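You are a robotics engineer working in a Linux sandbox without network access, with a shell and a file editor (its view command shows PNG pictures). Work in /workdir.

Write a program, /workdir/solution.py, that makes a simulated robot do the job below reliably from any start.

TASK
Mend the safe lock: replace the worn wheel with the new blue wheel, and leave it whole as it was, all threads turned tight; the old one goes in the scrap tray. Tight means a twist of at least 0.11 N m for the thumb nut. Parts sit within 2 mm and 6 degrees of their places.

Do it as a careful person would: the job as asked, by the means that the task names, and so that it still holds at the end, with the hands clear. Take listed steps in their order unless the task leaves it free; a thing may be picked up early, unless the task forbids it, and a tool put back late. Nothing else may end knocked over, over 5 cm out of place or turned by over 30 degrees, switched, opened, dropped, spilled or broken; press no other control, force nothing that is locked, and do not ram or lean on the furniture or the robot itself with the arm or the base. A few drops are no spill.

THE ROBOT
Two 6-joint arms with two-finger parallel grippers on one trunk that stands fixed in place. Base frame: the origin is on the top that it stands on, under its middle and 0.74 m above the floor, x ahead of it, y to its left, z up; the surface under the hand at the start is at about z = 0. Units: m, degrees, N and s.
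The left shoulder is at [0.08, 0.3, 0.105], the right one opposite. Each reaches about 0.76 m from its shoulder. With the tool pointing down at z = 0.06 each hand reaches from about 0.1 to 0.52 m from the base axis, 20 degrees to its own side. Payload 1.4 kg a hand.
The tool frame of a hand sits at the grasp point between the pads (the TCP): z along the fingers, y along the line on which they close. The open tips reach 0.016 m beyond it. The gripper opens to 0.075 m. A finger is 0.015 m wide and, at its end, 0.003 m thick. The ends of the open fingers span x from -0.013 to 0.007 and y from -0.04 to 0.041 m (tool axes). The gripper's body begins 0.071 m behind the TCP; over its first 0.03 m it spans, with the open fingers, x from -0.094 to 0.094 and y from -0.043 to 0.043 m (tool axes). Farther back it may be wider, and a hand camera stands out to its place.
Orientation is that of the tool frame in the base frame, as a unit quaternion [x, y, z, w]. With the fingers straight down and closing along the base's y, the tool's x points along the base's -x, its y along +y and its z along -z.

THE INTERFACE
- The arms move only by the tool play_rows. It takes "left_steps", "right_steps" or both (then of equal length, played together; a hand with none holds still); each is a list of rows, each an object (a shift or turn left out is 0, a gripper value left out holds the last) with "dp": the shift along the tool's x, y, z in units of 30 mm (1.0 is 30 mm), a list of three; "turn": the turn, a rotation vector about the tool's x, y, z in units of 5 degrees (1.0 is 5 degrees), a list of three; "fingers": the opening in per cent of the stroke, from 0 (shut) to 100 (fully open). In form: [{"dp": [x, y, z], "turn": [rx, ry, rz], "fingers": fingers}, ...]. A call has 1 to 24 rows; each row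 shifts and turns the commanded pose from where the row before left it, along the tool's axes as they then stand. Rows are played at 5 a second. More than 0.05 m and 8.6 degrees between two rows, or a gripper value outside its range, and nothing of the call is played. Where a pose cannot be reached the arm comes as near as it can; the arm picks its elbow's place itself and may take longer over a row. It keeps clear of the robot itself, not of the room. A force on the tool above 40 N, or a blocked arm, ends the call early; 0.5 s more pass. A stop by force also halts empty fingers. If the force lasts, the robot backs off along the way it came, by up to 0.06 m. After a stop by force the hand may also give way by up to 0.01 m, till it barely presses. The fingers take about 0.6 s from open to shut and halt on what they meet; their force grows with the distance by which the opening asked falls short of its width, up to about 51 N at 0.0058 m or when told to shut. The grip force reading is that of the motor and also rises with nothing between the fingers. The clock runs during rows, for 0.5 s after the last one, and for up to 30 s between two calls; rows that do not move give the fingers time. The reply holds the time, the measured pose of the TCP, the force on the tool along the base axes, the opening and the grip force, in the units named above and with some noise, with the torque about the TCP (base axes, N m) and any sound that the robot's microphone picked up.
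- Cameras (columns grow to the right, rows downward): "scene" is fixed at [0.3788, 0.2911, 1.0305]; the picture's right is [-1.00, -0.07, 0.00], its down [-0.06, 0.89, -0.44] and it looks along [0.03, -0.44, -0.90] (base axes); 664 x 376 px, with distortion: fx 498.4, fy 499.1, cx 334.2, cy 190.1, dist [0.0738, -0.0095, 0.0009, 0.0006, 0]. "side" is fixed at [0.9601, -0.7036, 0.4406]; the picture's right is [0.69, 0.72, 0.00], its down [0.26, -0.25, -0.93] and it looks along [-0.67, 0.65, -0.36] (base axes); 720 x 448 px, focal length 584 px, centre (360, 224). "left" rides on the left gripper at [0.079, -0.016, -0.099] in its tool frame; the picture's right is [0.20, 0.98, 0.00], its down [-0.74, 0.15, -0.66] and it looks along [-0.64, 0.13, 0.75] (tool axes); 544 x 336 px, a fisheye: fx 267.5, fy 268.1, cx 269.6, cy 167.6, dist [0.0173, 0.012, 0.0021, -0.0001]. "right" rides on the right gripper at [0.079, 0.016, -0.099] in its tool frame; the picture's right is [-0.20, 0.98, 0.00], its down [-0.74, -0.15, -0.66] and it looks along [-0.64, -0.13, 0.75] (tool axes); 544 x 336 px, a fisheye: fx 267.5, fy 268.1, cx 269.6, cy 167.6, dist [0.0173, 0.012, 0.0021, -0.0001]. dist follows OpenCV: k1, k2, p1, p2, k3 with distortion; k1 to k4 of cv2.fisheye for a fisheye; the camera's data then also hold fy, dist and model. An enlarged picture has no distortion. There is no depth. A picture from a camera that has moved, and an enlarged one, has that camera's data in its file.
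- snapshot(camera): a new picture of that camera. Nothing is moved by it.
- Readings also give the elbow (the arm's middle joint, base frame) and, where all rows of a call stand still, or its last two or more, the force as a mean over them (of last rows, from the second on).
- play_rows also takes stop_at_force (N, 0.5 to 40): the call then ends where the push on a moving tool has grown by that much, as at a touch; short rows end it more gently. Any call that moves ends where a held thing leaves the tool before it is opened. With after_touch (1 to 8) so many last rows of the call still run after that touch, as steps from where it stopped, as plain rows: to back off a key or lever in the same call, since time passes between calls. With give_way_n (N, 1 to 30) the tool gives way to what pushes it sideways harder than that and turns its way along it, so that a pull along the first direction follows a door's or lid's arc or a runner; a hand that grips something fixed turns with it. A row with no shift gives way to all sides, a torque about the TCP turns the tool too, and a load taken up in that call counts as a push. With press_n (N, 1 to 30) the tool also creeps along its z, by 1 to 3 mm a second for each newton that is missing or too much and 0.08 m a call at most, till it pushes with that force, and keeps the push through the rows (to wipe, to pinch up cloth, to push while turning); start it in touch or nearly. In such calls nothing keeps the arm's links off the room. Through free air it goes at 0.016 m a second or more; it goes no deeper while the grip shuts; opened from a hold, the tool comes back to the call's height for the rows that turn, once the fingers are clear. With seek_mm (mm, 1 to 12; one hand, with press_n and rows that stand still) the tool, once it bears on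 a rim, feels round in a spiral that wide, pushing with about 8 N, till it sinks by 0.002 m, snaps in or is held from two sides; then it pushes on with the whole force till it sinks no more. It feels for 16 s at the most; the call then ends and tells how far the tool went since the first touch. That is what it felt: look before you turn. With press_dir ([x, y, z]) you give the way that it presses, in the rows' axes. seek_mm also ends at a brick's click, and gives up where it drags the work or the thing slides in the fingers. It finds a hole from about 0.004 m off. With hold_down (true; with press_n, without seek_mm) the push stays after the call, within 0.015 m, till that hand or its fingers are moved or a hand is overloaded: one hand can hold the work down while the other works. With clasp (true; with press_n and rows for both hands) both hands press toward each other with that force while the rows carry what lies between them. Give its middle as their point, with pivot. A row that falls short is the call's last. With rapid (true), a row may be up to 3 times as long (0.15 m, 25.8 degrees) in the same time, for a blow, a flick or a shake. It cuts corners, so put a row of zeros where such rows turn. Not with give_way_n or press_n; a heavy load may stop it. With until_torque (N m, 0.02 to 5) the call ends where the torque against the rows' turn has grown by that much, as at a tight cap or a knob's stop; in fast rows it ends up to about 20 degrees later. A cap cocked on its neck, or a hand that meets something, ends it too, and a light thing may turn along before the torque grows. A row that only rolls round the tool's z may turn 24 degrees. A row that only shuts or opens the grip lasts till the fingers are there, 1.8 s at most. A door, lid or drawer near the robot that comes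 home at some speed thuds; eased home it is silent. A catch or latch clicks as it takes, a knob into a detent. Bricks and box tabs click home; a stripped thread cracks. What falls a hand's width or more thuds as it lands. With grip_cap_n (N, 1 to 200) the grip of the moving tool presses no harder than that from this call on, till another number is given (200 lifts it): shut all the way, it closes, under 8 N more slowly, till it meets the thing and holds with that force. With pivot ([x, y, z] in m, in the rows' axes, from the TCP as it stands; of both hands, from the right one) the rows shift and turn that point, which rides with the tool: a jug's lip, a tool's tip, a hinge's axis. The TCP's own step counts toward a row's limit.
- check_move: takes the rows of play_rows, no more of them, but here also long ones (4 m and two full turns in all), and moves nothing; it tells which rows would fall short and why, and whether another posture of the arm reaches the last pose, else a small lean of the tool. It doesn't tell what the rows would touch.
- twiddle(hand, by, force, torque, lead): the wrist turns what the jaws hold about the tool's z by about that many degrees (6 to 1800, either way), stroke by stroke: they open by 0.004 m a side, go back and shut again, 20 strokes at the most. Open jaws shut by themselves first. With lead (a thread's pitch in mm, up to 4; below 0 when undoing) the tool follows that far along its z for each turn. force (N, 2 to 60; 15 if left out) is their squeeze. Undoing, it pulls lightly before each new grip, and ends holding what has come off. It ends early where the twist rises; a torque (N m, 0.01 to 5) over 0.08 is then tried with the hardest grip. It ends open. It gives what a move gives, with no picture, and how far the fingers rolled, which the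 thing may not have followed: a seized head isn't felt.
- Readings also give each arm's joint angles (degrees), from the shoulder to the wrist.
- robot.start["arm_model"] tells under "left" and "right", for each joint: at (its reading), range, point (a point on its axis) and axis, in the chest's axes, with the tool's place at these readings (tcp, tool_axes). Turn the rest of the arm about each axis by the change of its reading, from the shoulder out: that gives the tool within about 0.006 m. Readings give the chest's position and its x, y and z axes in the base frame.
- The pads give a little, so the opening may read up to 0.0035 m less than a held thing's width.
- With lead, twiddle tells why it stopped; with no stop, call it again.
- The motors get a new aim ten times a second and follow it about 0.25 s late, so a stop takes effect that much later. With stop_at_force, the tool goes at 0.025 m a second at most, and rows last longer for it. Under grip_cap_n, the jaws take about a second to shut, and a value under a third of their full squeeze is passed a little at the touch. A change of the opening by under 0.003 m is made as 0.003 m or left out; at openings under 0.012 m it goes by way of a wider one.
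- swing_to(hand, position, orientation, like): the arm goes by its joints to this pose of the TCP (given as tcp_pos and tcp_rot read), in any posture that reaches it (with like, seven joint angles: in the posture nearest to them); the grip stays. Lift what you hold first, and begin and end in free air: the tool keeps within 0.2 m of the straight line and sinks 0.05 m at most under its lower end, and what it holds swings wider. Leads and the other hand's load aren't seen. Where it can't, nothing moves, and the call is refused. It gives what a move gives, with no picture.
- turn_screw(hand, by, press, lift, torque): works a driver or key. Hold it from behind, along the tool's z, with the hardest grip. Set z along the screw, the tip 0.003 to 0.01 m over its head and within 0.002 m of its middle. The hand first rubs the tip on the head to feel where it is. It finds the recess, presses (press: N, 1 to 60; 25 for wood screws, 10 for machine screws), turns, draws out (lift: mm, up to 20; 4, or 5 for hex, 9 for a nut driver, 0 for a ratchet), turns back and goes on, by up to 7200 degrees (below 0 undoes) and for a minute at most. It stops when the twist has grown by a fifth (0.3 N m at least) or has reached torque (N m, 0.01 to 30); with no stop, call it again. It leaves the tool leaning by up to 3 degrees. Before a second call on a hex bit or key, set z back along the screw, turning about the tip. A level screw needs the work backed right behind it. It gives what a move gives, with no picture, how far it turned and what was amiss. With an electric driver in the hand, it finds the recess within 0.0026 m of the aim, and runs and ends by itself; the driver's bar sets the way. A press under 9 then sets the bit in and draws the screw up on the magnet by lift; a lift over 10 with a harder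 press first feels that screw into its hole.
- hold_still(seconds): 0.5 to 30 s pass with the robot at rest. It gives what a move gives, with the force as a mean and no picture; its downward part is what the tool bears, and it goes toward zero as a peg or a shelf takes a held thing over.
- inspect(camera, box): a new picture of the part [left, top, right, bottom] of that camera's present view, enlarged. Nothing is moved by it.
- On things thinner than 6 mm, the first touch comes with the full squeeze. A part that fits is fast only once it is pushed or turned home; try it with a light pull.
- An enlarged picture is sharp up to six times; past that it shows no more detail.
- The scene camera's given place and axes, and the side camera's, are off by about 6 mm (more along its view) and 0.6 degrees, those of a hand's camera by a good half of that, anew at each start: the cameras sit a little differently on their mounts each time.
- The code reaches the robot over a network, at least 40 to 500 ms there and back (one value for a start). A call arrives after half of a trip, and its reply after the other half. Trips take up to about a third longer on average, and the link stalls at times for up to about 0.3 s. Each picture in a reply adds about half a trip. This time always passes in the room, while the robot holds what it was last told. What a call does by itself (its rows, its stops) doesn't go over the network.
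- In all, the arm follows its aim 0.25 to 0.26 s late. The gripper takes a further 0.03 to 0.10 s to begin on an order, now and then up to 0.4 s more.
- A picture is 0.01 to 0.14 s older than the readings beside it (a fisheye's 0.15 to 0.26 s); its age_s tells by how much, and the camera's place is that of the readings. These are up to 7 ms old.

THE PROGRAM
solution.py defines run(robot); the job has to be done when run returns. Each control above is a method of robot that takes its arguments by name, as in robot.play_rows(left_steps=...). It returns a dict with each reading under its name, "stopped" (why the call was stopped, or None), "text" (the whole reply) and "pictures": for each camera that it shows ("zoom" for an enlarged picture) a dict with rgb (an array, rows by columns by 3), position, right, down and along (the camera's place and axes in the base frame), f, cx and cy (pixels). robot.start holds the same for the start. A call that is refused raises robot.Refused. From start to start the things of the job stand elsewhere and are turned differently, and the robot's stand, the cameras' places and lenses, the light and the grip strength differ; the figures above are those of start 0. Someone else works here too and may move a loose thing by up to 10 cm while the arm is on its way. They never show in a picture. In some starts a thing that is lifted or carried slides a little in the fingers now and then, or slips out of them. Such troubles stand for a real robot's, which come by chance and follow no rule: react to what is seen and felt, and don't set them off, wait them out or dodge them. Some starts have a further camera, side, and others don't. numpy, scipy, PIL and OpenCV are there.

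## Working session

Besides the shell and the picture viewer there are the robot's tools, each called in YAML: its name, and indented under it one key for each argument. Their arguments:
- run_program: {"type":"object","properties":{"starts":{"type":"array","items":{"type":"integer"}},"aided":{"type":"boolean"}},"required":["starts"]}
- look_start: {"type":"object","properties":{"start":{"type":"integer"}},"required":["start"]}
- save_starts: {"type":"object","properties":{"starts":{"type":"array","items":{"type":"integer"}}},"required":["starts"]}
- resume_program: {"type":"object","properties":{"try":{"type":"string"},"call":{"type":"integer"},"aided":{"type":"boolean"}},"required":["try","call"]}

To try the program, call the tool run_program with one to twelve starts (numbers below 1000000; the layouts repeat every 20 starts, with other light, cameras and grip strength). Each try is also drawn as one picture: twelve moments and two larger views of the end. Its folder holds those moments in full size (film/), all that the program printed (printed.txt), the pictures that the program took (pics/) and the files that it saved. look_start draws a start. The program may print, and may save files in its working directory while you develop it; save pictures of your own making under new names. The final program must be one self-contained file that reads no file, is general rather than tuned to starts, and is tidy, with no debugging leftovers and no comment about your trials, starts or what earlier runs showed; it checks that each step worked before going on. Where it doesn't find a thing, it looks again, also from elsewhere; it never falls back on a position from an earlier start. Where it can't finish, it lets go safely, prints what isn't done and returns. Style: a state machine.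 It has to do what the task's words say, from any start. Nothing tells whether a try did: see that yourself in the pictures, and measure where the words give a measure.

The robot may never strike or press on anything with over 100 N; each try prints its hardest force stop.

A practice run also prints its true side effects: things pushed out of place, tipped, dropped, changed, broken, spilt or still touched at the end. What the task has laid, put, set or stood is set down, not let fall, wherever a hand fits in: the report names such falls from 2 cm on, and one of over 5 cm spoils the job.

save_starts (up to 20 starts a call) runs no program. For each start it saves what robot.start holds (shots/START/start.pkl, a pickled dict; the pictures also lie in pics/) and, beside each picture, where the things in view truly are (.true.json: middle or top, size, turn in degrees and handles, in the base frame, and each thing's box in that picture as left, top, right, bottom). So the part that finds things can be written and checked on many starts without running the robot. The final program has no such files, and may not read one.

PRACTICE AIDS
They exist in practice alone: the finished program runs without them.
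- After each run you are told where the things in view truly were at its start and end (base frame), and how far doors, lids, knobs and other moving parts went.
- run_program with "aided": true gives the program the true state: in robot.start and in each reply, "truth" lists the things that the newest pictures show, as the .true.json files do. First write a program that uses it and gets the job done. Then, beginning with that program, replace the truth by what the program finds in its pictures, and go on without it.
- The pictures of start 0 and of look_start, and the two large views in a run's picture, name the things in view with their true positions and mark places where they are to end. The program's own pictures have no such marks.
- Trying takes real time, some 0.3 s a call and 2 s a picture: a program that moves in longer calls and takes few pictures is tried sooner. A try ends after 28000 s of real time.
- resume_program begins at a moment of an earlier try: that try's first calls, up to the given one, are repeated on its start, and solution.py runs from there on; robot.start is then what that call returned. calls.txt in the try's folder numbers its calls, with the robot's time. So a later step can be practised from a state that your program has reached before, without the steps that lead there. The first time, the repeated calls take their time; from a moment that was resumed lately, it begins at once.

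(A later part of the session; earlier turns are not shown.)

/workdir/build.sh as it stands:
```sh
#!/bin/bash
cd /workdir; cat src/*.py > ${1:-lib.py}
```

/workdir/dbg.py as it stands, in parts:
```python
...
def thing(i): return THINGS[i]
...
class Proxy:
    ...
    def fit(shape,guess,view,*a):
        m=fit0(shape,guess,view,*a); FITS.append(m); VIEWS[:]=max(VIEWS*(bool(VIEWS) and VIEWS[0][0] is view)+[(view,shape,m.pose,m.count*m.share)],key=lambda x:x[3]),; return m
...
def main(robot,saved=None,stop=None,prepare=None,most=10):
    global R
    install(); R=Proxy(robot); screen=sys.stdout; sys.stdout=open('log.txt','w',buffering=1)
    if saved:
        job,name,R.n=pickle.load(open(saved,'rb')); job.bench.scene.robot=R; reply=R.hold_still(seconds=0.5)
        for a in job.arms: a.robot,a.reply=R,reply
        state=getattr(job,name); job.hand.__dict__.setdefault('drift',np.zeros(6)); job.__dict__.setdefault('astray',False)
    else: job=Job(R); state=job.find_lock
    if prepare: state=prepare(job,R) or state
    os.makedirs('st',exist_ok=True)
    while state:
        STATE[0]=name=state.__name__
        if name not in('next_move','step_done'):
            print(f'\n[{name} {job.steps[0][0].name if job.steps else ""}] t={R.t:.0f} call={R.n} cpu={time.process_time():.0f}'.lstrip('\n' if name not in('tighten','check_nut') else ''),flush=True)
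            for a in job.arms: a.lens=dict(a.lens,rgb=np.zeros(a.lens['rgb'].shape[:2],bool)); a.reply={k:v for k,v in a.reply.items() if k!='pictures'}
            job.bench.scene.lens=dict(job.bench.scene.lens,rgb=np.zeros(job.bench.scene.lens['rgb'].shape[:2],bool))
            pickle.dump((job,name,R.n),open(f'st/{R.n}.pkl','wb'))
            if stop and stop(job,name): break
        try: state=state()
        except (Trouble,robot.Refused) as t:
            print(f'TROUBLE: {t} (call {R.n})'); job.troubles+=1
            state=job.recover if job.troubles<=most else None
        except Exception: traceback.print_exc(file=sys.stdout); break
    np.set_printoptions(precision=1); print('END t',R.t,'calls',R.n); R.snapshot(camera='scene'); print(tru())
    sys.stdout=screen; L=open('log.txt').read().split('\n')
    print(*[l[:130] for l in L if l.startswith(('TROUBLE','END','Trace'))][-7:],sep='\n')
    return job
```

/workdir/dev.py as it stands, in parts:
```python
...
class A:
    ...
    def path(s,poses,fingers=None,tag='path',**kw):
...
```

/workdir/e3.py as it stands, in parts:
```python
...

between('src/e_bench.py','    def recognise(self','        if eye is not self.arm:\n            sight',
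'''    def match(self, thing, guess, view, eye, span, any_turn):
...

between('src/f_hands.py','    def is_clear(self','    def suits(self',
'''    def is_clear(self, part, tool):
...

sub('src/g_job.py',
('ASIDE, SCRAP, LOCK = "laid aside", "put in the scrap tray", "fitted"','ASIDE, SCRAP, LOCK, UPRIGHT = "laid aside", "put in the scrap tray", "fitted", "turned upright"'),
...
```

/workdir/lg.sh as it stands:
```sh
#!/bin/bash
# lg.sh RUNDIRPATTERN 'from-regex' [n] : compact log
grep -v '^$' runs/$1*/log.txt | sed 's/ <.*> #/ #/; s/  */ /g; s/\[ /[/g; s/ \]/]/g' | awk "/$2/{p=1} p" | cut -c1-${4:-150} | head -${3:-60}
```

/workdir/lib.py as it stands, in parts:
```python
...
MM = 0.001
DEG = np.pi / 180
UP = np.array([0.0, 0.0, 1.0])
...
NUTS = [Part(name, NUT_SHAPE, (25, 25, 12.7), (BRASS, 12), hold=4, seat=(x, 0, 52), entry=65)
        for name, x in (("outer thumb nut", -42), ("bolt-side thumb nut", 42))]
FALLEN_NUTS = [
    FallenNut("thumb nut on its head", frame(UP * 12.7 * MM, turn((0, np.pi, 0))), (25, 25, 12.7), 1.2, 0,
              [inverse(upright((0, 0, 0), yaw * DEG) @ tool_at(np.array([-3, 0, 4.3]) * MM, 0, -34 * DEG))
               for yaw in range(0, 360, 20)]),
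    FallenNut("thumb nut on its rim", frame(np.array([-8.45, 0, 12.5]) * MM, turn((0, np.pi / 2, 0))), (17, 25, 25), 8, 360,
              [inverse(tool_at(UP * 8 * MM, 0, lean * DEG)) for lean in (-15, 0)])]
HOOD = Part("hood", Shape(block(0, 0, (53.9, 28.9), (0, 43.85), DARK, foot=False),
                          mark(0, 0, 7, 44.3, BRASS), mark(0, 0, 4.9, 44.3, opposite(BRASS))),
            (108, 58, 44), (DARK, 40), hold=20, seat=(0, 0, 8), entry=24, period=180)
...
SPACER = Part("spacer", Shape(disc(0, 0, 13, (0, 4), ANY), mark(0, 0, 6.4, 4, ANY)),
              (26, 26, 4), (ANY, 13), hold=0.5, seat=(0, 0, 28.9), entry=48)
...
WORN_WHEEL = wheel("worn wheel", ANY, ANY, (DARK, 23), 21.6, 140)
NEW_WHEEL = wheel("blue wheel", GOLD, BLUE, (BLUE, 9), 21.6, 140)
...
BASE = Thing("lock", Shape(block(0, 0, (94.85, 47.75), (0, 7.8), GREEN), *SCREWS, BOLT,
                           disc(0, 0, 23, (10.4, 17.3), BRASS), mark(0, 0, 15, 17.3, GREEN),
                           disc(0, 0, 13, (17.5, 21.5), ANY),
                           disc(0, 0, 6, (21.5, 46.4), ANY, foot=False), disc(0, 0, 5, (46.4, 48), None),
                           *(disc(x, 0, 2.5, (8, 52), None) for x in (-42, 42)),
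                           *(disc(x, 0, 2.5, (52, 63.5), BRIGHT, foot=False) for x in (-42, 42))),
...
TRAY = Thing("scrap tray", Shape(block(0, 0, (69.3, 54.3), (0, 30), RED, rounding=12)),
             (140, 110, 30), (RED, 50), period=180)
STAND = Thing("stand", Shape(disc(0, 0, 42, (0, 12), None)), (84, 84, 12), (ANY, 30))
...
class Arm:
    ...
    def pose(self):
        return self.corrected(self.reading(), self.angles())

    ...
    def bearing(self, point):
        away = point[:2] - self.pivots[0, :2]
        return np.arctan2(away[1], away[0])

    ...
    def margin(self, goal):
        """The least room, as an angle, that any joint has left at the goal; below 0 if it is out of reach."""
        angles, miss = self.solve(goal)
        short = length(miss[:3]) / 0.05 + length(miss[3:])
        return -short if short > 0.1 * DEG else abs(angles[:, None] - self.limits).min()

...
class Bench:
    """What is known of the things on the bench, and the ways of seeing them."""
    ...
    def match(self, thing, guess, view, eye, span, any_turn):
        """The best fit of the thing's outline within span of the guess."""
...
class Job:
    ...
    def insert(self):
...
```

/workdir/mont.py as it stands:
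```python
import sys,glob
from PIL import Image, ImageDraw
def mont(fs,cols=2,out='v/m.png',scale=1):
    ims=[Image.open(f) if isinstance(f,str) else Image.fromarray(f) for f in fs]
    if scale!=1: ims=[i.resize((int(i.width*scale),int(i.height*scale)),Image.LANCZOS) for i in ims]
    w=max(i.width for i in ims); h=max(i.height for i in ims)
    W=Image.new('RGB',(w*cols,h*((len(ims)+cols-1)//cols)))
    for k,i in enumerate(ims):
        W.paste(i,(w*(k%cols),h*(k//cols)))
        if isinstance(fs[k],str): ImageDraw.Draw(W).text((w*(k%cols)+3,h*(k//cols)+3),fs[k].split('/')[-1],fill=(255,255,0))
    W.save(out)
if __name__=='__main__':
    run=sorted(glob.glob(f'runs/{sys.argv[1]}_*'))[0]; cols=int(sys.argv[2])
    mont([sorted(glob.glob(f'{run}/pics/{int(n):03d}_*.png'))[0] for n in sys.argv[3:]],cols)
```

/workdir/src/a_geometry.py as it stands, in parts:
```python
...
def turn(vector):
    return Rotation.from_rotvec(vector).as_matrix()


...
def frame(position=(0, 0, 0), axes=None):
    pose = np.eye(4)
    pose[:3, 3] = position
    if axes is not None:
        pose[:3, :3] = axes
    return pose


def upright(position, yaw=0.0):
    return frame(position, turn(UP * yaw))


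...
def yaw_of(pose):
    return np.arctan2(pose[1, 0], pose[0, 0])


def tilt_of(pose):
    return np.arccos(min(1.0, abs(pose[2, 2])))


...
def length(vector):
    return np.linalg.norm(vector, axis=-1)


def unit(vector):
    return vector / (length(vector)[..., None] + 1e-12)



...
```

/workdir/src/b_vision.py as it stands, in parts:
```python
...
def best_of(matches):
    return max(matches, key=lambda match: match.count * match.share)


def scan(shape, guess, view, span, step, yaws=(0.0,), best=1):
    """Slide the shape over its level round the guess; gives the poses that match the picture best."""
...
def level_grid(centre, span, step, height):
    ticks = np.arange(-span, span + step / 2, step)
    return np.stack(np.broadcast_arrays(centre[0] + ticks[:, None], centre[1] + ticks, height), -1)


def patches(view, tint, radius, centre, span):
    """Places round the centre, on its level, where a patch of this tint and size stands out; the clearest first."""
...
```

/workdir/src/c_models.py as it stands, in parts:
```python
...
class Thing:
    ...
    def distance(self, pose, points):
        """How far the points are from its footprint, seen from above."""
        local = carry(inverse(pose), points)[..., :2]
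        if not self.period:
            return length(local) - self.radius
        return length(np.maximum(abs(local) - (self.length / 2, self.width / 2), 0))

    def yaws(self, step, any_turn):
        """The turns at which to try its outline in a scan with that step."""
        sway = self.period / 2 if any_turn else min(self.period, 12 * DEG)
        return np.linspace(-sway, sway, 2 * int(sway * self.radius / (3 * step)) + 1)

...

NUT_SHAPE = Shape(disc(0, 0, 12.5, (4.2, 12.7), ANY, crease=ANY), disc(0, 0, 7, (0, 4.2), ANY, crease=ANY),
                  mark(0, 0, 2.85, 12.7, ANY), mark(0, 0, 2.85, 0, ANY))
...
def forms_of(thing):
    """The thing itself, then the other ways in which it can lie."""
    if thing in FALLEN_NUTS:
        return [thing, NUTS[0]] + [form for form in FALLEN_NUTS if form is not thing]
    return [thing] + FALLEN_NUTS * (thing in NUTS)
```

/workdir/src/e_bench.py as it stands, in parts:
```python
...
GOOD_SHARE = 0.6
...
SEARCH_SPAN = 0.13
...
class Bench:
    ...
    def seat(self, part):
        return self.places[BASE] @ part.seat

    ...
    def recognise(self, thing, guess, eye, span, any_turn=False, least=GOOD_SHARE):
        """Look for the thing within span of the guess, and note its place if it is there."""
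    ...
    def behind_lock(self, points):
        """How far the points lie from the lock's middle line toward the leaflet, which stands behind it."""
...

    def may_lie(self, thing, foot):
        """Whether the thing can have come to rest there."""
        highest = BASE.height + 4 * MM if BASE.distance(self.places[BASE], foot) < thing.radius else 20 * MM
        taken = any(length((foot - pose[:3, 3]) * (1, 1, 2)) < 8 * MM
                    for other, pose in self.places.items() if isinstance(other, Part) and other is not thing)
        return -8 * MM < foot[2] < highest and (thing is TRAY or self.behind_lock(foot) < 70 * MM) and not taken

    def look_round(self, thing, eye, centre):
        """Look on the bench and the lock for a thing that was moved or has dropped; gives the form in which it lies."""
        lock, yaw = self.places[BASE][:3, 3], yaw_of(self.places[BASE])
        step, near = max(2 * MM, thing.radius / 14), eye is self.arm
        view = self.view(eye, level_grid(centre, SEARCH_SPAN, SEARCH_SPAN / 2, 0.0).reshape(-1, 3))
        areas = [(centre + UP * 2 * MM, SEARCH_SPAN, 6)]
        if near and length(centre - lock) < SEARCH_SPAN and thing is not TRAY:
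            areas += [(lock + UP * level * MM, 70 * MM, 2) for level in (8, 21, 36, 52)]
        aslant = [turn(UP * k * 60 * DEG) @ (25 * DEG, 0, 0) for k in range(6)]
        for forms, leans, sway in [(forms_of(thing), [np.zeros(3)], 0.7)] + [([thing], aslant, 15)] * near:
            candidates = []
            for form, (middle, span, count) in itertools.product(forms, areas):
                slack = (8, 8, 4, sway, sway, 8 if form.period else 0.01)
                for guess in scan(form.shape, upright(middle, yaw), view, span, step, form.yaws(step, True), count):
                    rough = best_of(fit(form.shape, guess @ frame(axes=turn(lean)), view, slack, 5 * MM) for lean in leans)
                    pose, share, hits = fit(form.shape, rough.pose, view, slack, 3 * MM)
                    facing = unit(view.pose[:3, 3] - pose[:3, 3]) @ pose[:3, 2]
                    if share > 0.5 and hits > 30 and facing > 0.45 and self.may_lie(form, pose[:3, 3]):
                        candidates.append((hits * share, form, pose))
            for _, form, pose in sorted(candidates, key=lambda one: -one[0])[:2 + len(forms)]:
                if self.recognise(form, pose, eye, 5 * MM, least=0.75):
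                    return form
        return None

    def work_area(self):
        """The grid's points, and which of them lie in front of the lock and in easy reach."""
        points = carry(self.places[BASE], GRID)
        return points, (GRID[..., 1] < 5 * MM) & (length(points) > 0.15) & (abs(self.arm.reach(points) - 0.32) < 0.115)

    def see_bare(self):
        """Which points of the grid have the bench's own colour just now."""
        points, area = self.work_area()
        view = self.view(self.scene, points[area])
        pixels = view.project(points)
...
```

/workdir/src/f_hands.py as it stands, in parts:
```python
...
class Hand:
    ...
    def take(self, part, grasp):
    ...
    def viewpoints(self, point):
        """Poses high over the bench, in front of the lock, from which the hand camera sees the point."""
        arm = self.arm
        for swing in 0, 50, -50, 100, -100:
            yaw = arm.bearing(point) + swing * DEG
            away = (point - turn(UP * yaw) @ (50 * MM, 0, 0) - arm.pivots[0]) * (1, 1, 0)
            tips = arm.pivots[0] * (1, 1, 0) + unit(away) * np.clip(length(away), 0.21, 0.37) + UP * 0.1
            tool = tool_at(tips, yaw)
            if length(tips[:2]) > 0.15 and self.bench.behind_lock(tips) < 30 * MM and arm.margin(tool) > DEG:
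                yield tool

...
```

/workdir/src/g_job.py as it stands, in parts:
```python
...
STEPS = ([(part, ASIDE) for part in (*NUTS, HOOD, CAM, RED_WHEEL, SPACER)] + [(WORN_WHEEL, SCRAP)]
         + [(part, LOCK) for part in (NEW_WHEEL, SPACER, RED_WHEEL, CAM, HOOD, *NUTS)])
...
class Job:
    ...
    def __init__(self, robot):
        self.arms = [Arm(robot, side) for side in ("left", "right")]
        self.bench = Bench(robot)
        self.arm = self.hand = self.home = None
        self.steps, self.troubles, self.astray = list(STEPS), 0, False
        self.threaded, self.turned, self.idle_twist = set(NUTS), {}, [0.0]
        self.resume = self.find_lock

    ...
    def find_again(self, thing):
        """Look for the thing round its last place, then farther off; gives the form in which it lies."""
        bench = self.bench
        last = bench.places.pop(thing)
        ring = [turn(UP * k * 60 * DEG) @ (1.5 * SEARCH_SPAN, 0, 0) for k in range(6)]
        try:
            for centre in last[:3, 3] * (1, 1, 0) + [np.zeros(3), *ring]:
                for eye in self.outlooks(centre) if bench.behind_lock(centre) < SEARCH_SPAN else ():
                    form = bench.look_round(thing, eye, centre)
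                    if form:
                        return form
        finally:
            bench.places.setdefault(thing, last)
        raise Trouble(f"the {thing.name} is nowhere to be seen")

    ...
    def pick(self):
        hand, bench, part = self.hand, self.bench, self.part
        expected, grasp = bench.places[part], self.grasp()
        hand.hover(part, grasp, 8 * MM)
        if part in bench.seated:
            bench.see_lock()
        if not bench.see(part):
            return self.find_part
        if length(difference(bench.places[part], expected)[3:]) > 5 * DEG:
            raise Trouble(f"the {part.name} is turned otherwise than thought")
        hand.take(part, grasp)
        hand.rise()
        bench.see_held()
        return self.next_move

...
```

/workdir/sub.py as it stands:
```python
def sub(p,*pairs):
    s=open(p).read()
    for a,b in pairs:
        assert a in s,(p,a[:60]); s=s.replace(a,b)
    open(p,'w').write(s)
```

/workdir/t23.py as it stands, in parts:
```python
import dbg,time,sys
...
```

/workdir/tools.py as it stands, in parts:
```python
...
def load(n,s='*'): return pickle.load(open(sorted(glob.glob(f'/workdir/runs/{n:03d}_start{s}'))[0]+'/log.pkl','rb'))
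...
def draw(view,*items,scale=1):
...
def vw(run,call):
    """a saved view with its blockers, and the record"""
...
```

View /workdir/v/m.png

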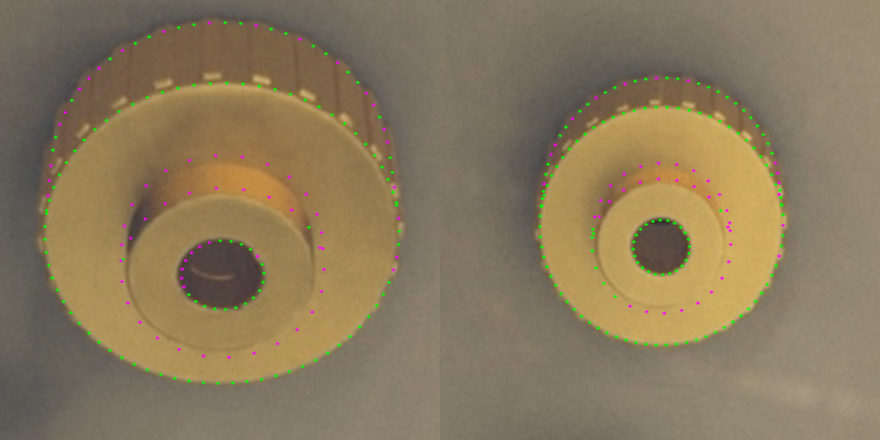

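```bash
cd /workdir; sed -i 's/disc(0, 0, 7, (0, 4.2), ANY, crease=ANY)/disc(0, 0, 6.4, (0, 4.2), ANY, crease=ANY)/' src/c_models.py; ./build.sh; python3 t23.py | head -7; cat > solution.py <<'E'
import sys; sys.path.insert(0,'/workdir')
import dbg
from dbg import *
def prepare(job,R):
    job.astray=True
def run(robot):
    dbg.main(robot,saved='/workdir/runs/030_start56/st/168.pkl',prepare=prepare,stop=lambda j,n:n=='loosen')
E
```

```text
030_start56  161  0.78/107 z-6.3  0.86/151 z-2.2  0.26/43 z2.5  1.5s
030_start56  168  0.93/83 z-6.5  0.93/83 z-2.9  0.44/14 z-1.3  1.3s
030_start56  175  0.74/102 z-6.1  0.84/147 z-2.0  0.25/42 z-0.2  1.5s
030_start56  178  0.81/110 z-4.9  0.90/157 z-0.9  0.21/29 z0.5  1.6s
030_start56  196  0.82/111 z-4.5  0.88/154 z-0.6  0.36/51 z-6.0  1.6s
030_start56  643  0.76/104 z-4.9  0.85/148 z-0.9  0.25/42 z0.6  1.4s
030_start56  648  0.81/110 z-4.1  0.93/163 z0.2  0.42/59 z-7.8  1.6s
```

resume_program:
  try: "030_start56"
  call: 168
  aided: true

```text
start 56: the program ran to its end; ended at 1704 s after 632 calls; force stops 0; side effects: none; picture: runs/033_start56/film.png
truly, at the start (base frame, m): blue wheel middle [0.53, 0.389, 0.016], turned -135.0 degrees; lock hood middle [0.41, 0.198, 0.03], turned -135.0 degrees; thumb nut middle [0.44, 0.228, 0.058], turned -135.0 degrees; thumb nut middle [0.38, 0.168, 0.058], turned -135.0 degrees; scrap top [0.177, 0.007, 0.004], turned -135.0 degrees; relocker box middle [0.311, -0.41, 0.035], turned -135.0 degrees; leaflet middle [0.593, 0.109, 0.133], turned -143.0 degrees; scrap tray middle [0.177, 0.007, 0.015], turned -135.0 degrees
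truly, at the end (base frame, m): blue wheel middle [0.53, 0.389, 0.016], turned -135.0 degrees; lock hood middle [0.41, 0.198, 0.03], turned -135.0 degrees; thumb nut middle [0.377, 0.361, 0.012], turned -78.0 degrees; thumb nut middle [0.38, 0.168, 0.058], turned -135.0 degrees; scrap top [0.177, 0.007, 0.004], turned -135.0 degrees; relocker box middle [0.311, -0.41, 0.035], turned -135.0 degrees; scrap tray middle [0.177, 0.007, 0.015], turned -135.0 degrees
TROUBLE: the thumb nut on its rim lay elsewhere than expected (call 634)
TROUBLE: the thumb nut on its rim lay elsewhere than expected (call 666)
TROUBLE: the thumb nut on its rim lay elsewhere than expected (call 699)
TROUBLE: the thumb nut on its rim lay elsewhere than expected (call 732)
TROUBLE: the thumb nut on its rim lay elsewhere than expected (call 766)
TROUBLE: the thumb nut on its rim lay elsewhere than expected (call 799)
END t 1696.2 calls 799
```

```bash
cd /workdir; cat > lt.sh <<'E'
#!/bin/bash
# like lg.sh but keeps the first truth entry
grep -v '^$' runs/$1*/log.txt | sed 's/> <.*> #/> #/; s/  */ /g; s/\[ /[/g; s/ \]/]/g; s/ cpu=.*//' | awk "/$2/{p=1} p" | cut -c1-${4:-150} | head -${3:-60}
E
chmod +x lt.sh; ./lt.sh 033 '.' 70
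```

```text
[recover outer thumb nut] t=238 call=169
[find_part outer thumb nut] t=240 call=172
 see nut head Arm True 0.89/158x6 [268.8 321.6 -2.7] y-134.6 t0 d [0.3 0.8 -1.3] <thumb [285. 309. 7.] y179.0 t180> #175
TROUBLE: the thumb nut on its head lay elsewhere than expected (call 175)
[recover thumb nut on its head] t=241 call=175
[approach thumb nut on its head] t=253 call=178
 see nut head Arm True 0.81/131x6 [272.1 321.5 -0.2] y-134.6 t0 d [3.2 -0.1 2.5] <thumb [285. 309. 7.] y179.0 t180> #182
[pick thumb nut on its head] t=260 call=182
 see nut head Arm True 0.95/144x6 [271.6 322.2 -0.4] y-134.6 t0 d [-0.4 0.7 -0.2] <thumb [285. 309. 7.] y179.0 t180> #185
 grip 23.8 tips [273.6 324.4 6.2] h -95 tilt 35 F [-0.7, 1.0, 0.0]
 held 0.92/106 [0.4 0.5 -0.2 0.3 0.8 0.1] #195
[tip thumb nut on its head] t=278 call=195
 lower [7.8 5.] short -0.2 at [376.9 367.1 12.4] F [-0.5, -0.2, 3.1]
[find_part thumb nut on its head] t=300 call=209
 see nut rim Arm False 0.46/29 [510. 402.2 2.5] <thumb [377. 361. 12.] y-78.0 t90> #212
 see outer thu Arm False 0.26/14 [501.2 402.8 1.2] <thumb [377. 361. 12.] y-78.0 t90> #213
 see nut rim Arm False 0.62/26 [510.5 407.6 -1.5] <thumb [377. 361. 12.] y-78.0 t90> #214
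 see outer thu Arm False 0.27/16 [498.9 399.2 2.7] <thumb [377. 361. 12.] y-78.0 t90> #215
 see outer thu Arm False 0.34/20x4 [498.3 378.1 1.8] <thumb [377. 361. 12.] y-78.0 t90> #216
 see outer thu Arm False 0.44/31x4 [512.8 402.1 6.5] <thumb [377. 361. 12.] y-78.0 t90> #217
 see outer thu Arm False 0.29/23x4 [499.4 405.7 3.5] <thumb [377. 361. 12.] y-78.0 t90> #218
 see nut rim Sce False 0.60/43 [506. 411.5 1.6] <thumb [377. 361. 12.] y-78.0 t90> #220
 see nut rim Sce False 0.62/40 [501.8 407.1 1.6] <thumb [377. 361. 12.] y-78.0 t90> #221
 see outer thu Sce False 0.41/57 [481.3 242.5 1.9] <thumb [377. 361. 12.] y-78.0 t90> #222
 see nut rim Sce False 0.56/30 [499.7 389.6 1.2] <thumb [377. 361. 12.] y-78.0 t90> #223
 see nut head Arm False 0.44/21 [503.9 405.9 2.6] <thumb [377. 361. 12.] y-78.0 t90> #228
 see nut head Arm False 0.53/24 [505.5 406.5 1.1] <thumb [377. 361. 12.] y-78.0 t90> #229
 see nut rim Arm False 0.59/29 [509.8 407.6 -1.4] <thumb [377. 361. 12.] y-78.0 t90> #230
 see outer thu Arm False 0.35/22 [498.6 399.3 1.9] <thumb [377. 361. 12.] y-78.0 t90> #231
 see nut rim Arm False 0.36/26 [510.9 399.2 3.1] <thumb [377. 361. 12.] y-78.0 t90> #232
 see outer thu Arm False 0.26/32x4 [488. 387.8 1.9] <thumb [377. 361. 12.] y-78.0 t90> #233
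 see outer thu Arm False 0.53/29x4 [503.6 407.2 0.6] <thumb [377. 361. 12.] y-78.0 t90> #234
 see outer thu Arm False 0.40/14x4 [512. 395.7 4.5] <thumb [377. 361. 12.] y-78.0 t90> #235
 see nut rim Sce False 0.44/67 [293.2 355. 1.8] <thumb [377. 361. 12.] y-78.0 t90> #237
 see nut rim Sce False 0.60/43 [506. 411.5 1.7] <thumb [377. 361. 12.] y-78.0 t90> #238
 see outer thu Sce False 0.42/58 [481.3 242.5 2.] <thumb [377. 361. 12.] y-78.0 t90> #239
 see nut rim Sce False 0.62/40 [501.8 407.1 1.6] <thumb [377. 361. 12.] y-78.0 t90> #240
 see nut rim Sce False 0.58/30 [500.2 388.8 1.2] <thumb [377. 361. 12.] y-78.0 t90> #241
 see nut rim Sce False 0.61/35 [500.4 388.6 1.2] <thumb [377. 361. 12.] y-78.0 t90> #247
 see nut rim Sce False 0.60/43 [506. 411.5 1.7] <thumb [377. 361. 12.] y-78.0 t90> #248
 see nut rim Sce False 0.62/40 [501.7 407.1 1.6] <thumb [377. 361. 12.] y-78.0 t90> #249
 see outer thu Sce False 0.47/17 [510.6 384.7 1.7] <thumb [377. 361. 12.] y-78.0 t90> #250
 see nut rim Arm False 0.14/10 [493.3 389.9 2.1] <thumb [377. 361. 12.] y-78.0 t90> #255
 see nut rim Arm False 0.18/8 [502.5 387.4 0.8] <thumb [377. 361. 12.] y-78.0 t90> #256
 see outer thu Arm False 0.46/69x4 [371.4 377.2 12.1] <thumb [377. 361. 12.] y-78.0 t90> #257
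 see outer thu Arm False 0.16/15x4 [494. 383.5 3.7] <thumb [377. 361. 12.] y-78.0 t90> #258
 see outer thu Arm False 0.25/14x4 [489.9 395.8 1.4] <thumb [377. 361. 12.] y-78.0 t90> #259
 see outer thu Sce False 0.41/57 [366.7 370.2 2.2] <thumb [377. 361. 12.] y-78.0 t90> #261
 see nut rim Sce False 0.60/43 [506. 411.5 1.7] <thumb [377. 361. 12.] y-78.0 t90> #262
 see nut rim Sce False 0.52/27 [500.1 389. 1.1] <thumb [377. 361. 12.] y-78.0 t90> #263
 see nut rim Sce False 0.62/40 [501.7 407.1 1.6] <thumb [377. 361. 12.] y-78.0 t90> #264
 see nut rim Sce False 0.44/34 [504.4 383.5 2.] <thumb [377. 361. 12.] y-78.0 t90> #265
 see outer thu Arm False 0.43/43x4 [519.3 395.7 8.6] <thumb [377. 361. 12.] y-78.0 t90> #270
 see outer thu Arm False 0.40/12x4 [509.5 384.7 1.6] <thumb [377. 361. 12.] y-78.0 t90> #271
 see nut rim Sce False 0.43/73 [359.9 368.5 2.6] <thumb [377. 361. 12.] y-78.0 t90> #273
 see nut rim Sce False 0.50/101 [262.7 322.7 1.3] <thumb [377. 361. 12.] y-78.0 t90> #274
 see nut rim Sce False 0.54/31 [500.3 388.8 1.2] <thumb [377. 361. 12.] y-78.0 t90> #275
 see nut rim Sce False 0.62/40 [501.8 407.1 1.6] <thumb [377. 361. 12.] y-78.0 t90> #276
 see nut head Sce False 0.00/0 [510. 385.3 1.9] <thumb [377. 361. 12.] y-78.0 t90> #277
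 see outer thu Arm False 0.22/18 [478.8 252.7 0.5] <thumb [377. 361. 12.] y-78.0 t90> #283
 see nut rim Sce False 0.60/43 [506. 411.5 1.7] <thumb [377. 361. 12.] y-78.0 t90> #285
 see nut rim Sce False 0.60/34 [500.1 388.9 1.2] <thumb [377. 361. 12.] y-78.0 t90> #286
 see nut rim Sce False 0.62/40 [501.7 407.1 1.6] <thumb [377. 361. 12.] y-78.0 t90> #287
 see nut head Sce False 0.00/0 [510.2 385.2 1.8] <thumb [377. 361. 12.] y-78.0 t90> #288
 see outer thu Arm False 0.32/38 [494.7 385.8 0.6] <thumb [377. 361. 12.] y-78.0 t90> #293
 see outer thu Arm False 0.53/47x4 [509.1 396.1 7.4] <thumb [377. 361. 12.] y-78.0 t90> #294
 see outer thu Arm False 0.58/29x4 [504.9 382. 5.8] <thumb [377. 361. 12.] y-78.0 t90> #295
 see outer thu Arm False 0.34/29x4 [514.4 392.6 6.3] <thumb [377. 361. 12.] y-78.0 t90> #296
 see outer thu Sce False 0.39/54 [366.7 370.5 2.6] <thumb [377. 361. 12.] y-78.0 t90> #298
 see nut rim Sce False 0.60/43 [506. 411.5 1.7] <thumb [377. 361. 12.] y-78.0 t90> #299
```

```bash
cd /workdir; ./lt.sh 033 '.' 700 | grep -v False | sed -n '15,26p' | cut -c1-120; rm -f v/m.png; cat > t25.py <<'E'
import dbg,time,sys
from tools import *
b=Bench.__new__(Bench); b.arm=object(); ims=[]
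for call in (211,257):
    v,d=vw('033',call); f=FALLEN_NUTS[1]
    g=upright((.364,.372,0),np.arctan2(.072,.304))
    m=b.match(f,g,v,b.arm,.012,True); print(call,m.pose[:3,3]*1000,yaw_of(m.pose)/DEG,m[1:])
    ims.append(draw(v,(f.shape,m.pose))[...,::-1])
cv2.imwrite('v/m.png',np.hstack(ims))
E
python3 t25.py
```

```text
 see nut rim Sce True 0.79/133 [237.9 620.9 0.4] y47.5 t0 d [-0.1 0.4 0.] <thumb [377. 361. 12.] y-78.0 t90> #477
TROUBLE: the thumb nut on its rim lay elsewhere than expected (call 477)
[recover thumb nut on its rim] t=810 call=477
[approach thumb nut on its rim] t=829 call=480
[find_part thumb nut on its rim] t=832 call=484
 see nut rim Arm True 0.76/133x6 [339.1 735.6 13.3] y-57.2 t0 d [1.7 1. 5.2] <thumb [377. 361. 12.] y-78.0 t90> #599
TROUBLE: the thumb nut on its rim lay elsewhere than expected (call 599)
[recover thumb nut on its rim] t=1200 call=599
[approach thumb nut on its rim] t=1212 call=602
[find_part thumb nut on its rim] t=1218 call=606
 see nut rim Arm True 0.83/120x6 [308.5 713.7 -3.8] y126.0 t0 d [-0.4 -0.8 -2.9] <thumb [377. 361. 12.] y-78.0 t90> #634
TROUBLE: the thumb nut on its rim lay elsewhere than expected (call 634)
211 [363.5 373.1  -0.4] 13.508812389570213 (0.6867469879518072, 114)
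257 [364.4 374.9   0.5] 12.86110972175219 (0.7289156626506024, 121)
```

View /workdir/v/m.png

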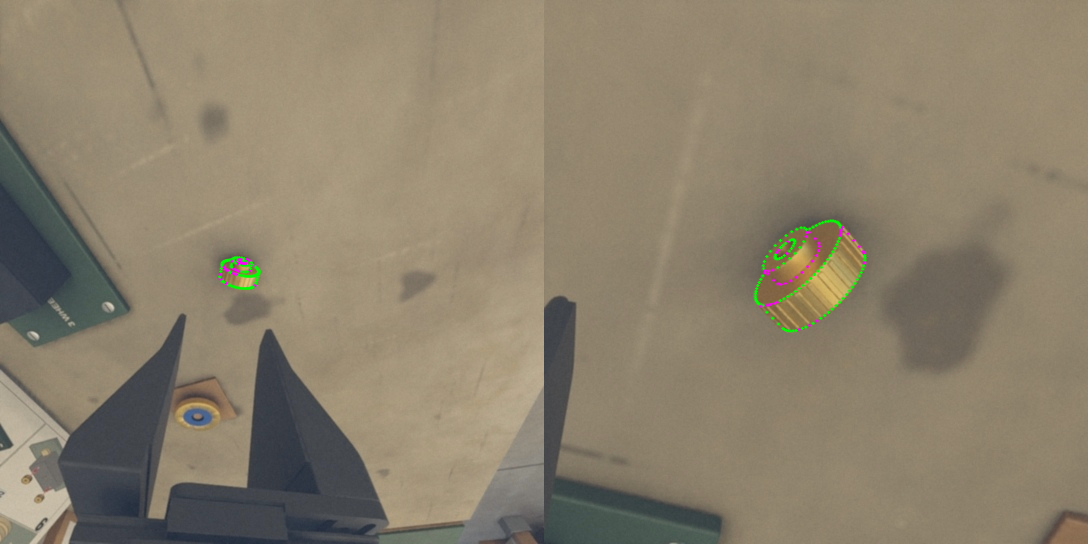

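```bash
cd /workdir; cat >> sub.py <<'E'
def between(path,a,b,new):
    s=open(path).read(); i=s.index(a); j=s.index(b,i); open(path,'w').write(s[:i]+new+s[j:])
E
cat > e4.py <<'E'
from sub import *
between('src/e_bench.py','    def may_lie(self','    def work_area(self)',
'''    def may_lie(self, thing, foot):
        """Whether the thing can have come to rest there."""
        lowest, highest = -8 * MM, 20 * MM
        for other, pose in self.places.items():
            if isinstance(other, Part) and length((foot - pose[:3, 3]) * (1, 1, 2)) < 8 * MM:
                return False
            if other is not TRAY and other not in self.seated and other.distance(pose, foot) <= 0:
                lowest, highest = max(lowest, pose[2, 3] + 4 * MM), max(highest, pose[2, 3] + other.height + 4 * MM)
        return lowest < foot[2] < highest and (thing is TRAY or self.behind_lock(foot) < 70 * MM)

    def guesses(self, thing, view, middle, span, count):
        """The likeliest forms and poses of the thing on the level of the middle, within span of it."""
        step, yaw = max(2 * MM, thing.radius / 14), yaw_of(self.places[BASE])
        poses = scan(thing.shape, upright(middle, yaw), view, span, step, thing.yaws(step, True), 4 * count)
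        found = [(thing, pose) for pose in poses if self.may_lie(thing, pose[:3, 3])][:count]
        for form in forms_of(thing)[1:]:
            feet = patches(view, form.tint, form.patch, middle + UP * form.hold, span) - UP * form.hold
            for foot in [foot for foot in feet if self.may_lie(form, foot)][:count // 2]:
                found.append((form, scan(form.shape, upright(foot), view, 6 * step, step, form.yaws(step / 2, True))[0]))
        return found

    def look_round(self, thing, eye, centre):
        """Look round the centre for a thing that was moved or has dropped; gives the form in which it lies."""
        view, near = self.view(eye, level_grid(centre, SEARCH_SPAN, SEARCH_SPAN / 2, 0.0).reshape(-1, 3)), eye is self.arm
        guesses = self.guesses(thing, view, centre + UP * 2 * MM, SEARCH_SPAN, 6)
        for base, level in (STAND, 12), (BASE, 8), (BASE, 21), (BASE, 36), (BASE, 52):
            middle = self.places[base][:3, 3] + UP * level * MM
            if near and thing is not TRAY and length(centre - middle) < SEARCH_SPAN + base.radius:
                guesses += self.guesses(thing, view, middle, base.length / 2, 2)
        aslant = [turn(UP * k * 60 * DEG) @ (25 * DEG, 0, 0) for k in range(6)]
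        for forms, leans, sway in [(forms_of(thing), [np.zeros(3)], 0.7)] + [([thing], aslant, 15)] * near:
            candidates = []
            for form, guess in (one for one in guesses if one[0] in forms):
                slack = (8, 8, 4, sway, sway, 8 if form.period else 0.01)
                rough = best_of(fit(form.shape, guess @ frame(axes=turn(lean)), view, slack, 5 * MM) for lean in leans)
                pose, share, count = fit(form.shape, rough.pose, view, slack, 3 * MM)
                facing = unit(view.pose[:3, 3] - pose[:3, 3]) @ pose[:3, 2]
                if share > 0.5 and count > 30 and facing > 0.45 and self.may_lie(form, pose[:3, 3]):
                    candidates.append((count * share, form, pose))
            for _, form, pose in sorted(candidates, key=lambda one: -one[0])[:2 + len(forms)]:
                if self.recognise(form, pose, eye, 5 * MM, least=GOOD_SHARE if form in FALLEN_NUTS else 0.75):
                    return form
        return None

''')
sub('src/f_hands.py',
('''            if length(tips[:2]) > 0.15 and self.bench.behind_lock(tips) < 30 * MM and arm.margin(tool) > DEG:
''','''            in_front = self.bench.behind_lock(tips) < 30 * MM and abs(arm.bearing(tips)) < 100 * DEG
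            if in_front and length(tips[:2]) > 0.15 and arm.margin(tool) > DEG:
'''))
sub('src/g_job.py',
('''        last = bench.places.pop(thing)
        ring = [turn(UP * k * 60 * DEG) @ (1.5 * SEARCH_SPAN, 0, 0) for k in range(6)]
        try:
            for centre in last[:3, 3] * (1, 1, 0) + [np.zeros(3), *ring]:
''','''        last = bench.places.pop(thing)
        lost_at = self.lost_at.setdefault(thing, last[:3, 3] * (1, 1, 0))
        ring = [turn(UP * k * 60 * DEG) @ (1.5 * SEARCH_SPAN, 0, 0) for k in range(6)]
        try:
            for centre in lost_at + [np.zeros(3), *ring]:
'''),
('''        self.steps, self.troubles, self.astray = list(STEPS), 0, False
''','''        self.steps, self.troubles, self.astray, self.lost_at = list(STEPS), 0, False, {}
'''),
('''        hand.take(part, grasp)
''','''        self.lost_at.clear()
        hand.take(part, grasp)
'''))
sub('dbg.py',("job.__dict__.setdefault('astray',False)","job.__dict__.setdefault('astray',False); job.__dict__.setdefault('lost_at',{})"))
E
python3 e4.py && ./build.sh; cat > t21.py <<'E'
import dbg,time,sys
from tools import *
def go(run,call,th,centre=None):
    v,d=vw(run,call)
    b=Bench.__new__(Bench); b.arm=object() if d['hand'] else None; b.places=dict(d['places']); b.seated=d['seated']-{th}; eye=b.arm if d['hand'] else 1
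    last=b.places.pop(th,None); centre=last[:3,3]*(1,1,0) if centre is None else np.array(centre)
    b.view=lambda *a:v; out=[]
    def rec(thing,pose,*a,**k): out.append(f'{thing.name[-4:]} {(pose[:3,3]*1000).round()} t{tilt_of(pose)/DEG:.0f}'); return False
    b.recognise=rec
    t=time.time(); b.look_round(th,eye,centre)
    print(run,call,'hand' if d['hand'] else 'scene',[np.round(np.array(t['centre'])*1000) for t in d['truth'] if 'centre' in t and th.name.split()[-1] in t['name'] and (' wheel' not in th.name or th.name==t['name'])][:1],*out[:3],f'{time.time()-t:.0f}s',sep=' | ')
if __name__=='__main__':
    go('028',478,SPACER); go('028',657,NUTS[0])
    for c in (149,160,167): go('030_start56',c,NUTS[0])
    for c in (211,219,227,254,260): go('033',c,NUTS[0],(.377,.367,0))
    for run,th in (('030_start46',NEW_WHEEL),('030_start35',HOOD)):
        c=min(int(f.split('/')[-1][:-4]) for f in glob.glob(f'runs/{run}/vw/*.pkl') if pickle.load(open(f,'rb'))['state']=='find_part'); go(run,c,th)
E
python3 t21.py
```

```text
028 | 478 | hand | [array([224., 194.,   2.])] | acer [227. 192.  -4.] t0 | acer [228. 194.  -0.] t8 | acer [231. 199.   5.] t21 | 3s
028 | 657 | hand | [array([210., 136.,   7.])] |  nut [216. 136.   1.] t0 |  nut [216. 136.   1.] t0 |  rim [324. 147.  36.] t1 | 6s
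030_start56 | 149 | hand | [array([285., 309.,   7.])] |  nut [270. 306.   2.] t28 | 4s
030_start56 | 160 | hand | [array([285., 309.,   7.])] | head [269. 321.  -1.] t0 |  nut [269. 321.  -5.] t0 |  nut [269. 321.  -5.] t1 | 4s
030_start56 | 167 | hand | [array([285., 309.,   7.])] |  nut [268. 315.  -0.] t0 | head [268. 318.   0.] t0 |  nut [269. 320.   2.] t0 | 4s
033 | 211 | hand | [array([377., 361.,  12.])] |  rim [361. 371.   5.] t0 | head [367. 373.  -1.] t0 |  nut [364. 373.   0.] t0 | 6s
033 | 219 | scene | [array([377., 361.,  12.])] | 2s
033 | 227 | hand | [array([377., 361.,  12.])] |  rim [358. 370.   7.] t0 | head [364. 373.   3.] t0 |  nut [362. 372.   4.] t0 | 6s
033 | 254 | hand | [array([377., 361.,  12.])] |  rim [363. 376.   3.] t0 |  nut [361. 371.   2.] t37 | 6s
033 | 260 | scene | [array([377., 361.,  12.])] |  rim [364. 370.   1.] t0 | 1s
030_start46 | 420 | hand | [array([100., -49.,  16.])] | heel [110. -43.  13.] t0 | heel [316.   7.  19.] t0 | heel [290.   7.  34.] t0 | 4s
030_start35 | 551 | hand | [array([217., 244.,  22.])] | hood [226. 238.   1.] t0 | hood [436. 228.  50.] t0 | hood [502. 244.  20.] t0 | 6s
```

```bash
cd /workdir; cat > e5.py <<'E'
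from sub import *
sub('src/e_bench.py',
('''        lowest, highest = -8 * MM, 20 * MM
        for other, pose in self.places.items():
            if isinstance(other, Part) and length((foot - pose[:3, 3]) * (1, 1, 2)) < 8 * MM:
                return False
            if other is not TRAY and other not in self.seated and other.distance(pose, foot) <= 0:
''','''        on_post = thing is not HOOD and length(foot[:2] - self.places[BASE][:2, 3]) < 8 * MM
        lowest, highest = WORN_WHEEL.seat[2, 3] - 2 * MM if on_post else -8 * MM, 20 * MM
        for other, pose in self.places.items():
            if other is not thing and isinstance(other, Part) and length((foot - pose[:3, 3]) * (1, 1, 2)) < 8 * MM:
                return False
            if other not in (thing, TRAY, *self.seated) and other.distance(pose, foot) <= 0:
'''),
('''                    return form
        return None
''','''                    if self.may_lie(form, self.places[form][:3, 3]):
                        return form
                    del self.places[form]
        return None
'''))
E
python3 e5.py && ./build.sh; cat > solution.py <<'E'
import sys; sys.path.insert(0,'/workdir')
import dbg
from dbg import *
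def prepare(job,R):
    job.astray=True
def run(robot):
    dbg.main(robot,saved='/workdir/runs/030_start56/st/168.pkl',prepare=prepare,stop=lambda j,n:n=='loosen',most=6)
E
```

```text
(no output)
```

resume_program:
  try: "030_start56"
  call: 168
  aided: true

```text
start 56: the program ran to its end; ended at 431 s after 143 calls; force stops 0; side effects: none; picture: runs/034_start56/film.png
truly, at the start (base frame, m): blue wheel middle [0.53, 0.389, 0.016], turned -135.0 degrees; lock hood middle [0.41, 0.198, 0.03], turned -135.0 degrees; thumb nut middle [0.44, 0.228, 0.058], turned -135.0 degrees; thumb nut middle [0.38, 0.168, 0.058], turned -135.0 degrees; scrap top [0.177, 0.007, 0.004], turned -135.0 degrees; relocker box middle [0.311, -0.41, 0.035], turned -135.0 degrees; leaflet middle [0.593, 0.109, 0.133], turned -143.0 degrees; scrap tray middle [0.177, 0.007, 0.015], turned -135.0 degrees
truly, at the end (base frame, m): blue wheel middle [0.53, 0.389, 0.016], turned -135.0 degrees; lock hood middle [0.41, 0.198, 0.03], turned -135.0 degrees; thumb nut middle [0.349, 0.258, 0.007], turned 5.0 degrees; thumb nut middle [0.38, 0.168, 0.058], turned -135.0 degrees; scrap top [0.177, 0.007, 0.004], turned -135.0 degrees; relocker box middle [0.311, -0.41, 0.035], turned -135.0 degrees; leaflet middle [0.593, 0.109, 0.133], turned -143.0 degrees; scrap tray middle [0.177, 0.007, 0.015], turned -135.0 degrees
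TROUBLE: the thumb nut on its head lay elsewhere than expected (call 175)
TROUBLE: the thumb nut on its rim lay elsewhere than expected (call 213)
TROUBLE: the thumb nut on its rim lay elsewhere than expected (call 248)
TROUBLE: the outer thumb nut lay elsewhere than expected (call 282)
END t 429.6 calls 310
```

```bash
cd /workdir; ./lt.sh 034 'tip thumb' 45 135
```

```text
[tip thumb nut on its head] t=274 call=197
 lower [9.1 5.] short 0.5 at [449.2 506.4 13.2] F [0.2, 0.4, 3.3]
[find_part thumb nut on its head] t=292 call=210
 see nut rim Arm True 0.63/93x6 [434.5 507.8 2.9] y-150.8 t0 d [0.4 0.4 -0.2] <thumb [447. 497. 12.] y-61.0 t90> #213
TROUBLE: the thumb nut on its rim lay elsewhere than expected (call 213)
[recover thumb nut on its rim] t=293 call=213
[approach thumb nut on its rim] t=298 call=216
 see nut rim Arm True 0.65/96x6 [434.5 507.5 2.6] y-150.8 t0 d [0. -0.3 -0.3] <thumb [447. 497. 12.] y-61.0 t90> #218
[pick thumb nut on its rim] t=299 call=218
 see nut rim Arm True 0.71/101x6 [435.4 508.9 1.4] y-150.3 t0 d [0.9 1.5 -1.2] <thumb [447. 497. 12.] y-61.0 t90> #221
 grip 23.3 tips [433.5 507.4 8.1] h 30 tilt 1 F [-1.8, -1.0, 0.3]
 held 0.70/62x11 [-0.2 0. 0.3 -0. 0.6 -0.] #229
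[lay_aside thumb nut on its rim] t=315 call=229
 held 0.72/65x11 [-0. 0. 0.1 -0. 0. -0.1] #234
 lower [7.8 6.] short -1.3 at [307.2 239.2 -1.4] F [0.2, 1.5, 8.1]
 see nut rim Arm True 0.69/99x6 [307.3 237.2 1.2] y-103.6 t0 d [0.7 -1.5 1.8] <thumb [322. 226. 13.] y-15.0 t90> #240
[approach thumb nut on its rim] t=330 call=240
 see nut rim Arm False 0.36/60 [307.3 237.2 1.2] <thumb [322. 226. 13.] y-15.0 t90> #245
[find_part thumb nut on its rim] t=340 call=245
 see nut rim Arm True 0.88/135x6 [308.7 239. 3.2] y75.2 t0 d [-0.1 0.2 -0.6] <thumb [322. 226. 13.] y-15.0 t90> #248
TROUBLE: the thumb nut on its rim lay elsewhere than expected (call 248)
[recover thumb nut on its rim] t=341 call=248
[approach thumb nut on its rim] t=348 call=251
 see nut rim Arm True 0.75/125x6 [307. 237.2 1.9] y75.9 t0 d [-1.7 -1.7 -1.3] <thumb [322. 226. 13.] y-15.0 t90> #256
[pick thumb nut on its rim] t=356 call=256
 see nut rim Arm True 0.77/127x6 [307.6 238.3 0.5] y76.1 t0 d [0.6 1.1 -1.4] <thumb [322. 226. 13.] y-15.0 t90> #259
 grip 23.4 tips [307.8 238.6 9.4] h 76 tilt 15 F [-0.3, 0.2, 0.0]
 held 0.87/104 [-1.2 -0. 0.8 -0. 1.3 0.1] #266
[tip thumb nut on its rim] t=371 call=266
 lower [5.9 5.] short -0.0 at [405.6 392.9 4.8] F [-0.5, 0.0, 3.9]
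[find_part thumb nut on its rim] t=390 call=279
 see outer thu Arm True 0.85/115x6 [385.4 385.9 -0.8] y-134.6 t0 d [0.3 0. -1.3] <thumb [400. 375. 7.] y6.0 t0> #282
TROUBLE: the outer thumb nut lay elsewhere than expected (call 282)
[recover outer thumb nut] t=390 call=282
[approach outer thumb nut] t=398 call=285
 see outer thu Arm True 0.88/120x6 [386.3 387. -0.6] y-134.6 t0 d [0.9 1.1 0.2] <thumb [400. 375. 7.] y6.0 t0> #289
[pick outer thumb nut] t=402 call=289
 see outer thu Arm True 0.93/126x6 [386.4 387. -0.4] y-134.6 t0 d [0.2 -0. 0.2] <thumb [400. 375. 7.] y6.0 t0> #292
 grip 23.5 tips [387.3 386.9 4.3] h 45 tilt 0 F [-0.8, 0.3, 0.4]
 held 0.98/88 [0.2 -0.1 -1.1 -0.3 1.2 0.] #299
[lay_aside outer thumb nut] t=417 call=299
 held 0.99/89 [0.1 0. -0.1 -0.2 0.2 0.] #304
 lower [9.1 6.] short -0.3 at [335.8 268.6 -0.3] F [1.6, -0.4, 6.8]
 see outer thu Arm True 0.90/122x6 [335. 268.9 -0.8] y-134.8 t0 d [-1.1 1. -1.1] <thumb [349. 258. 7.] y5.0 t0> #310
outer thumb nut: laid aside
```

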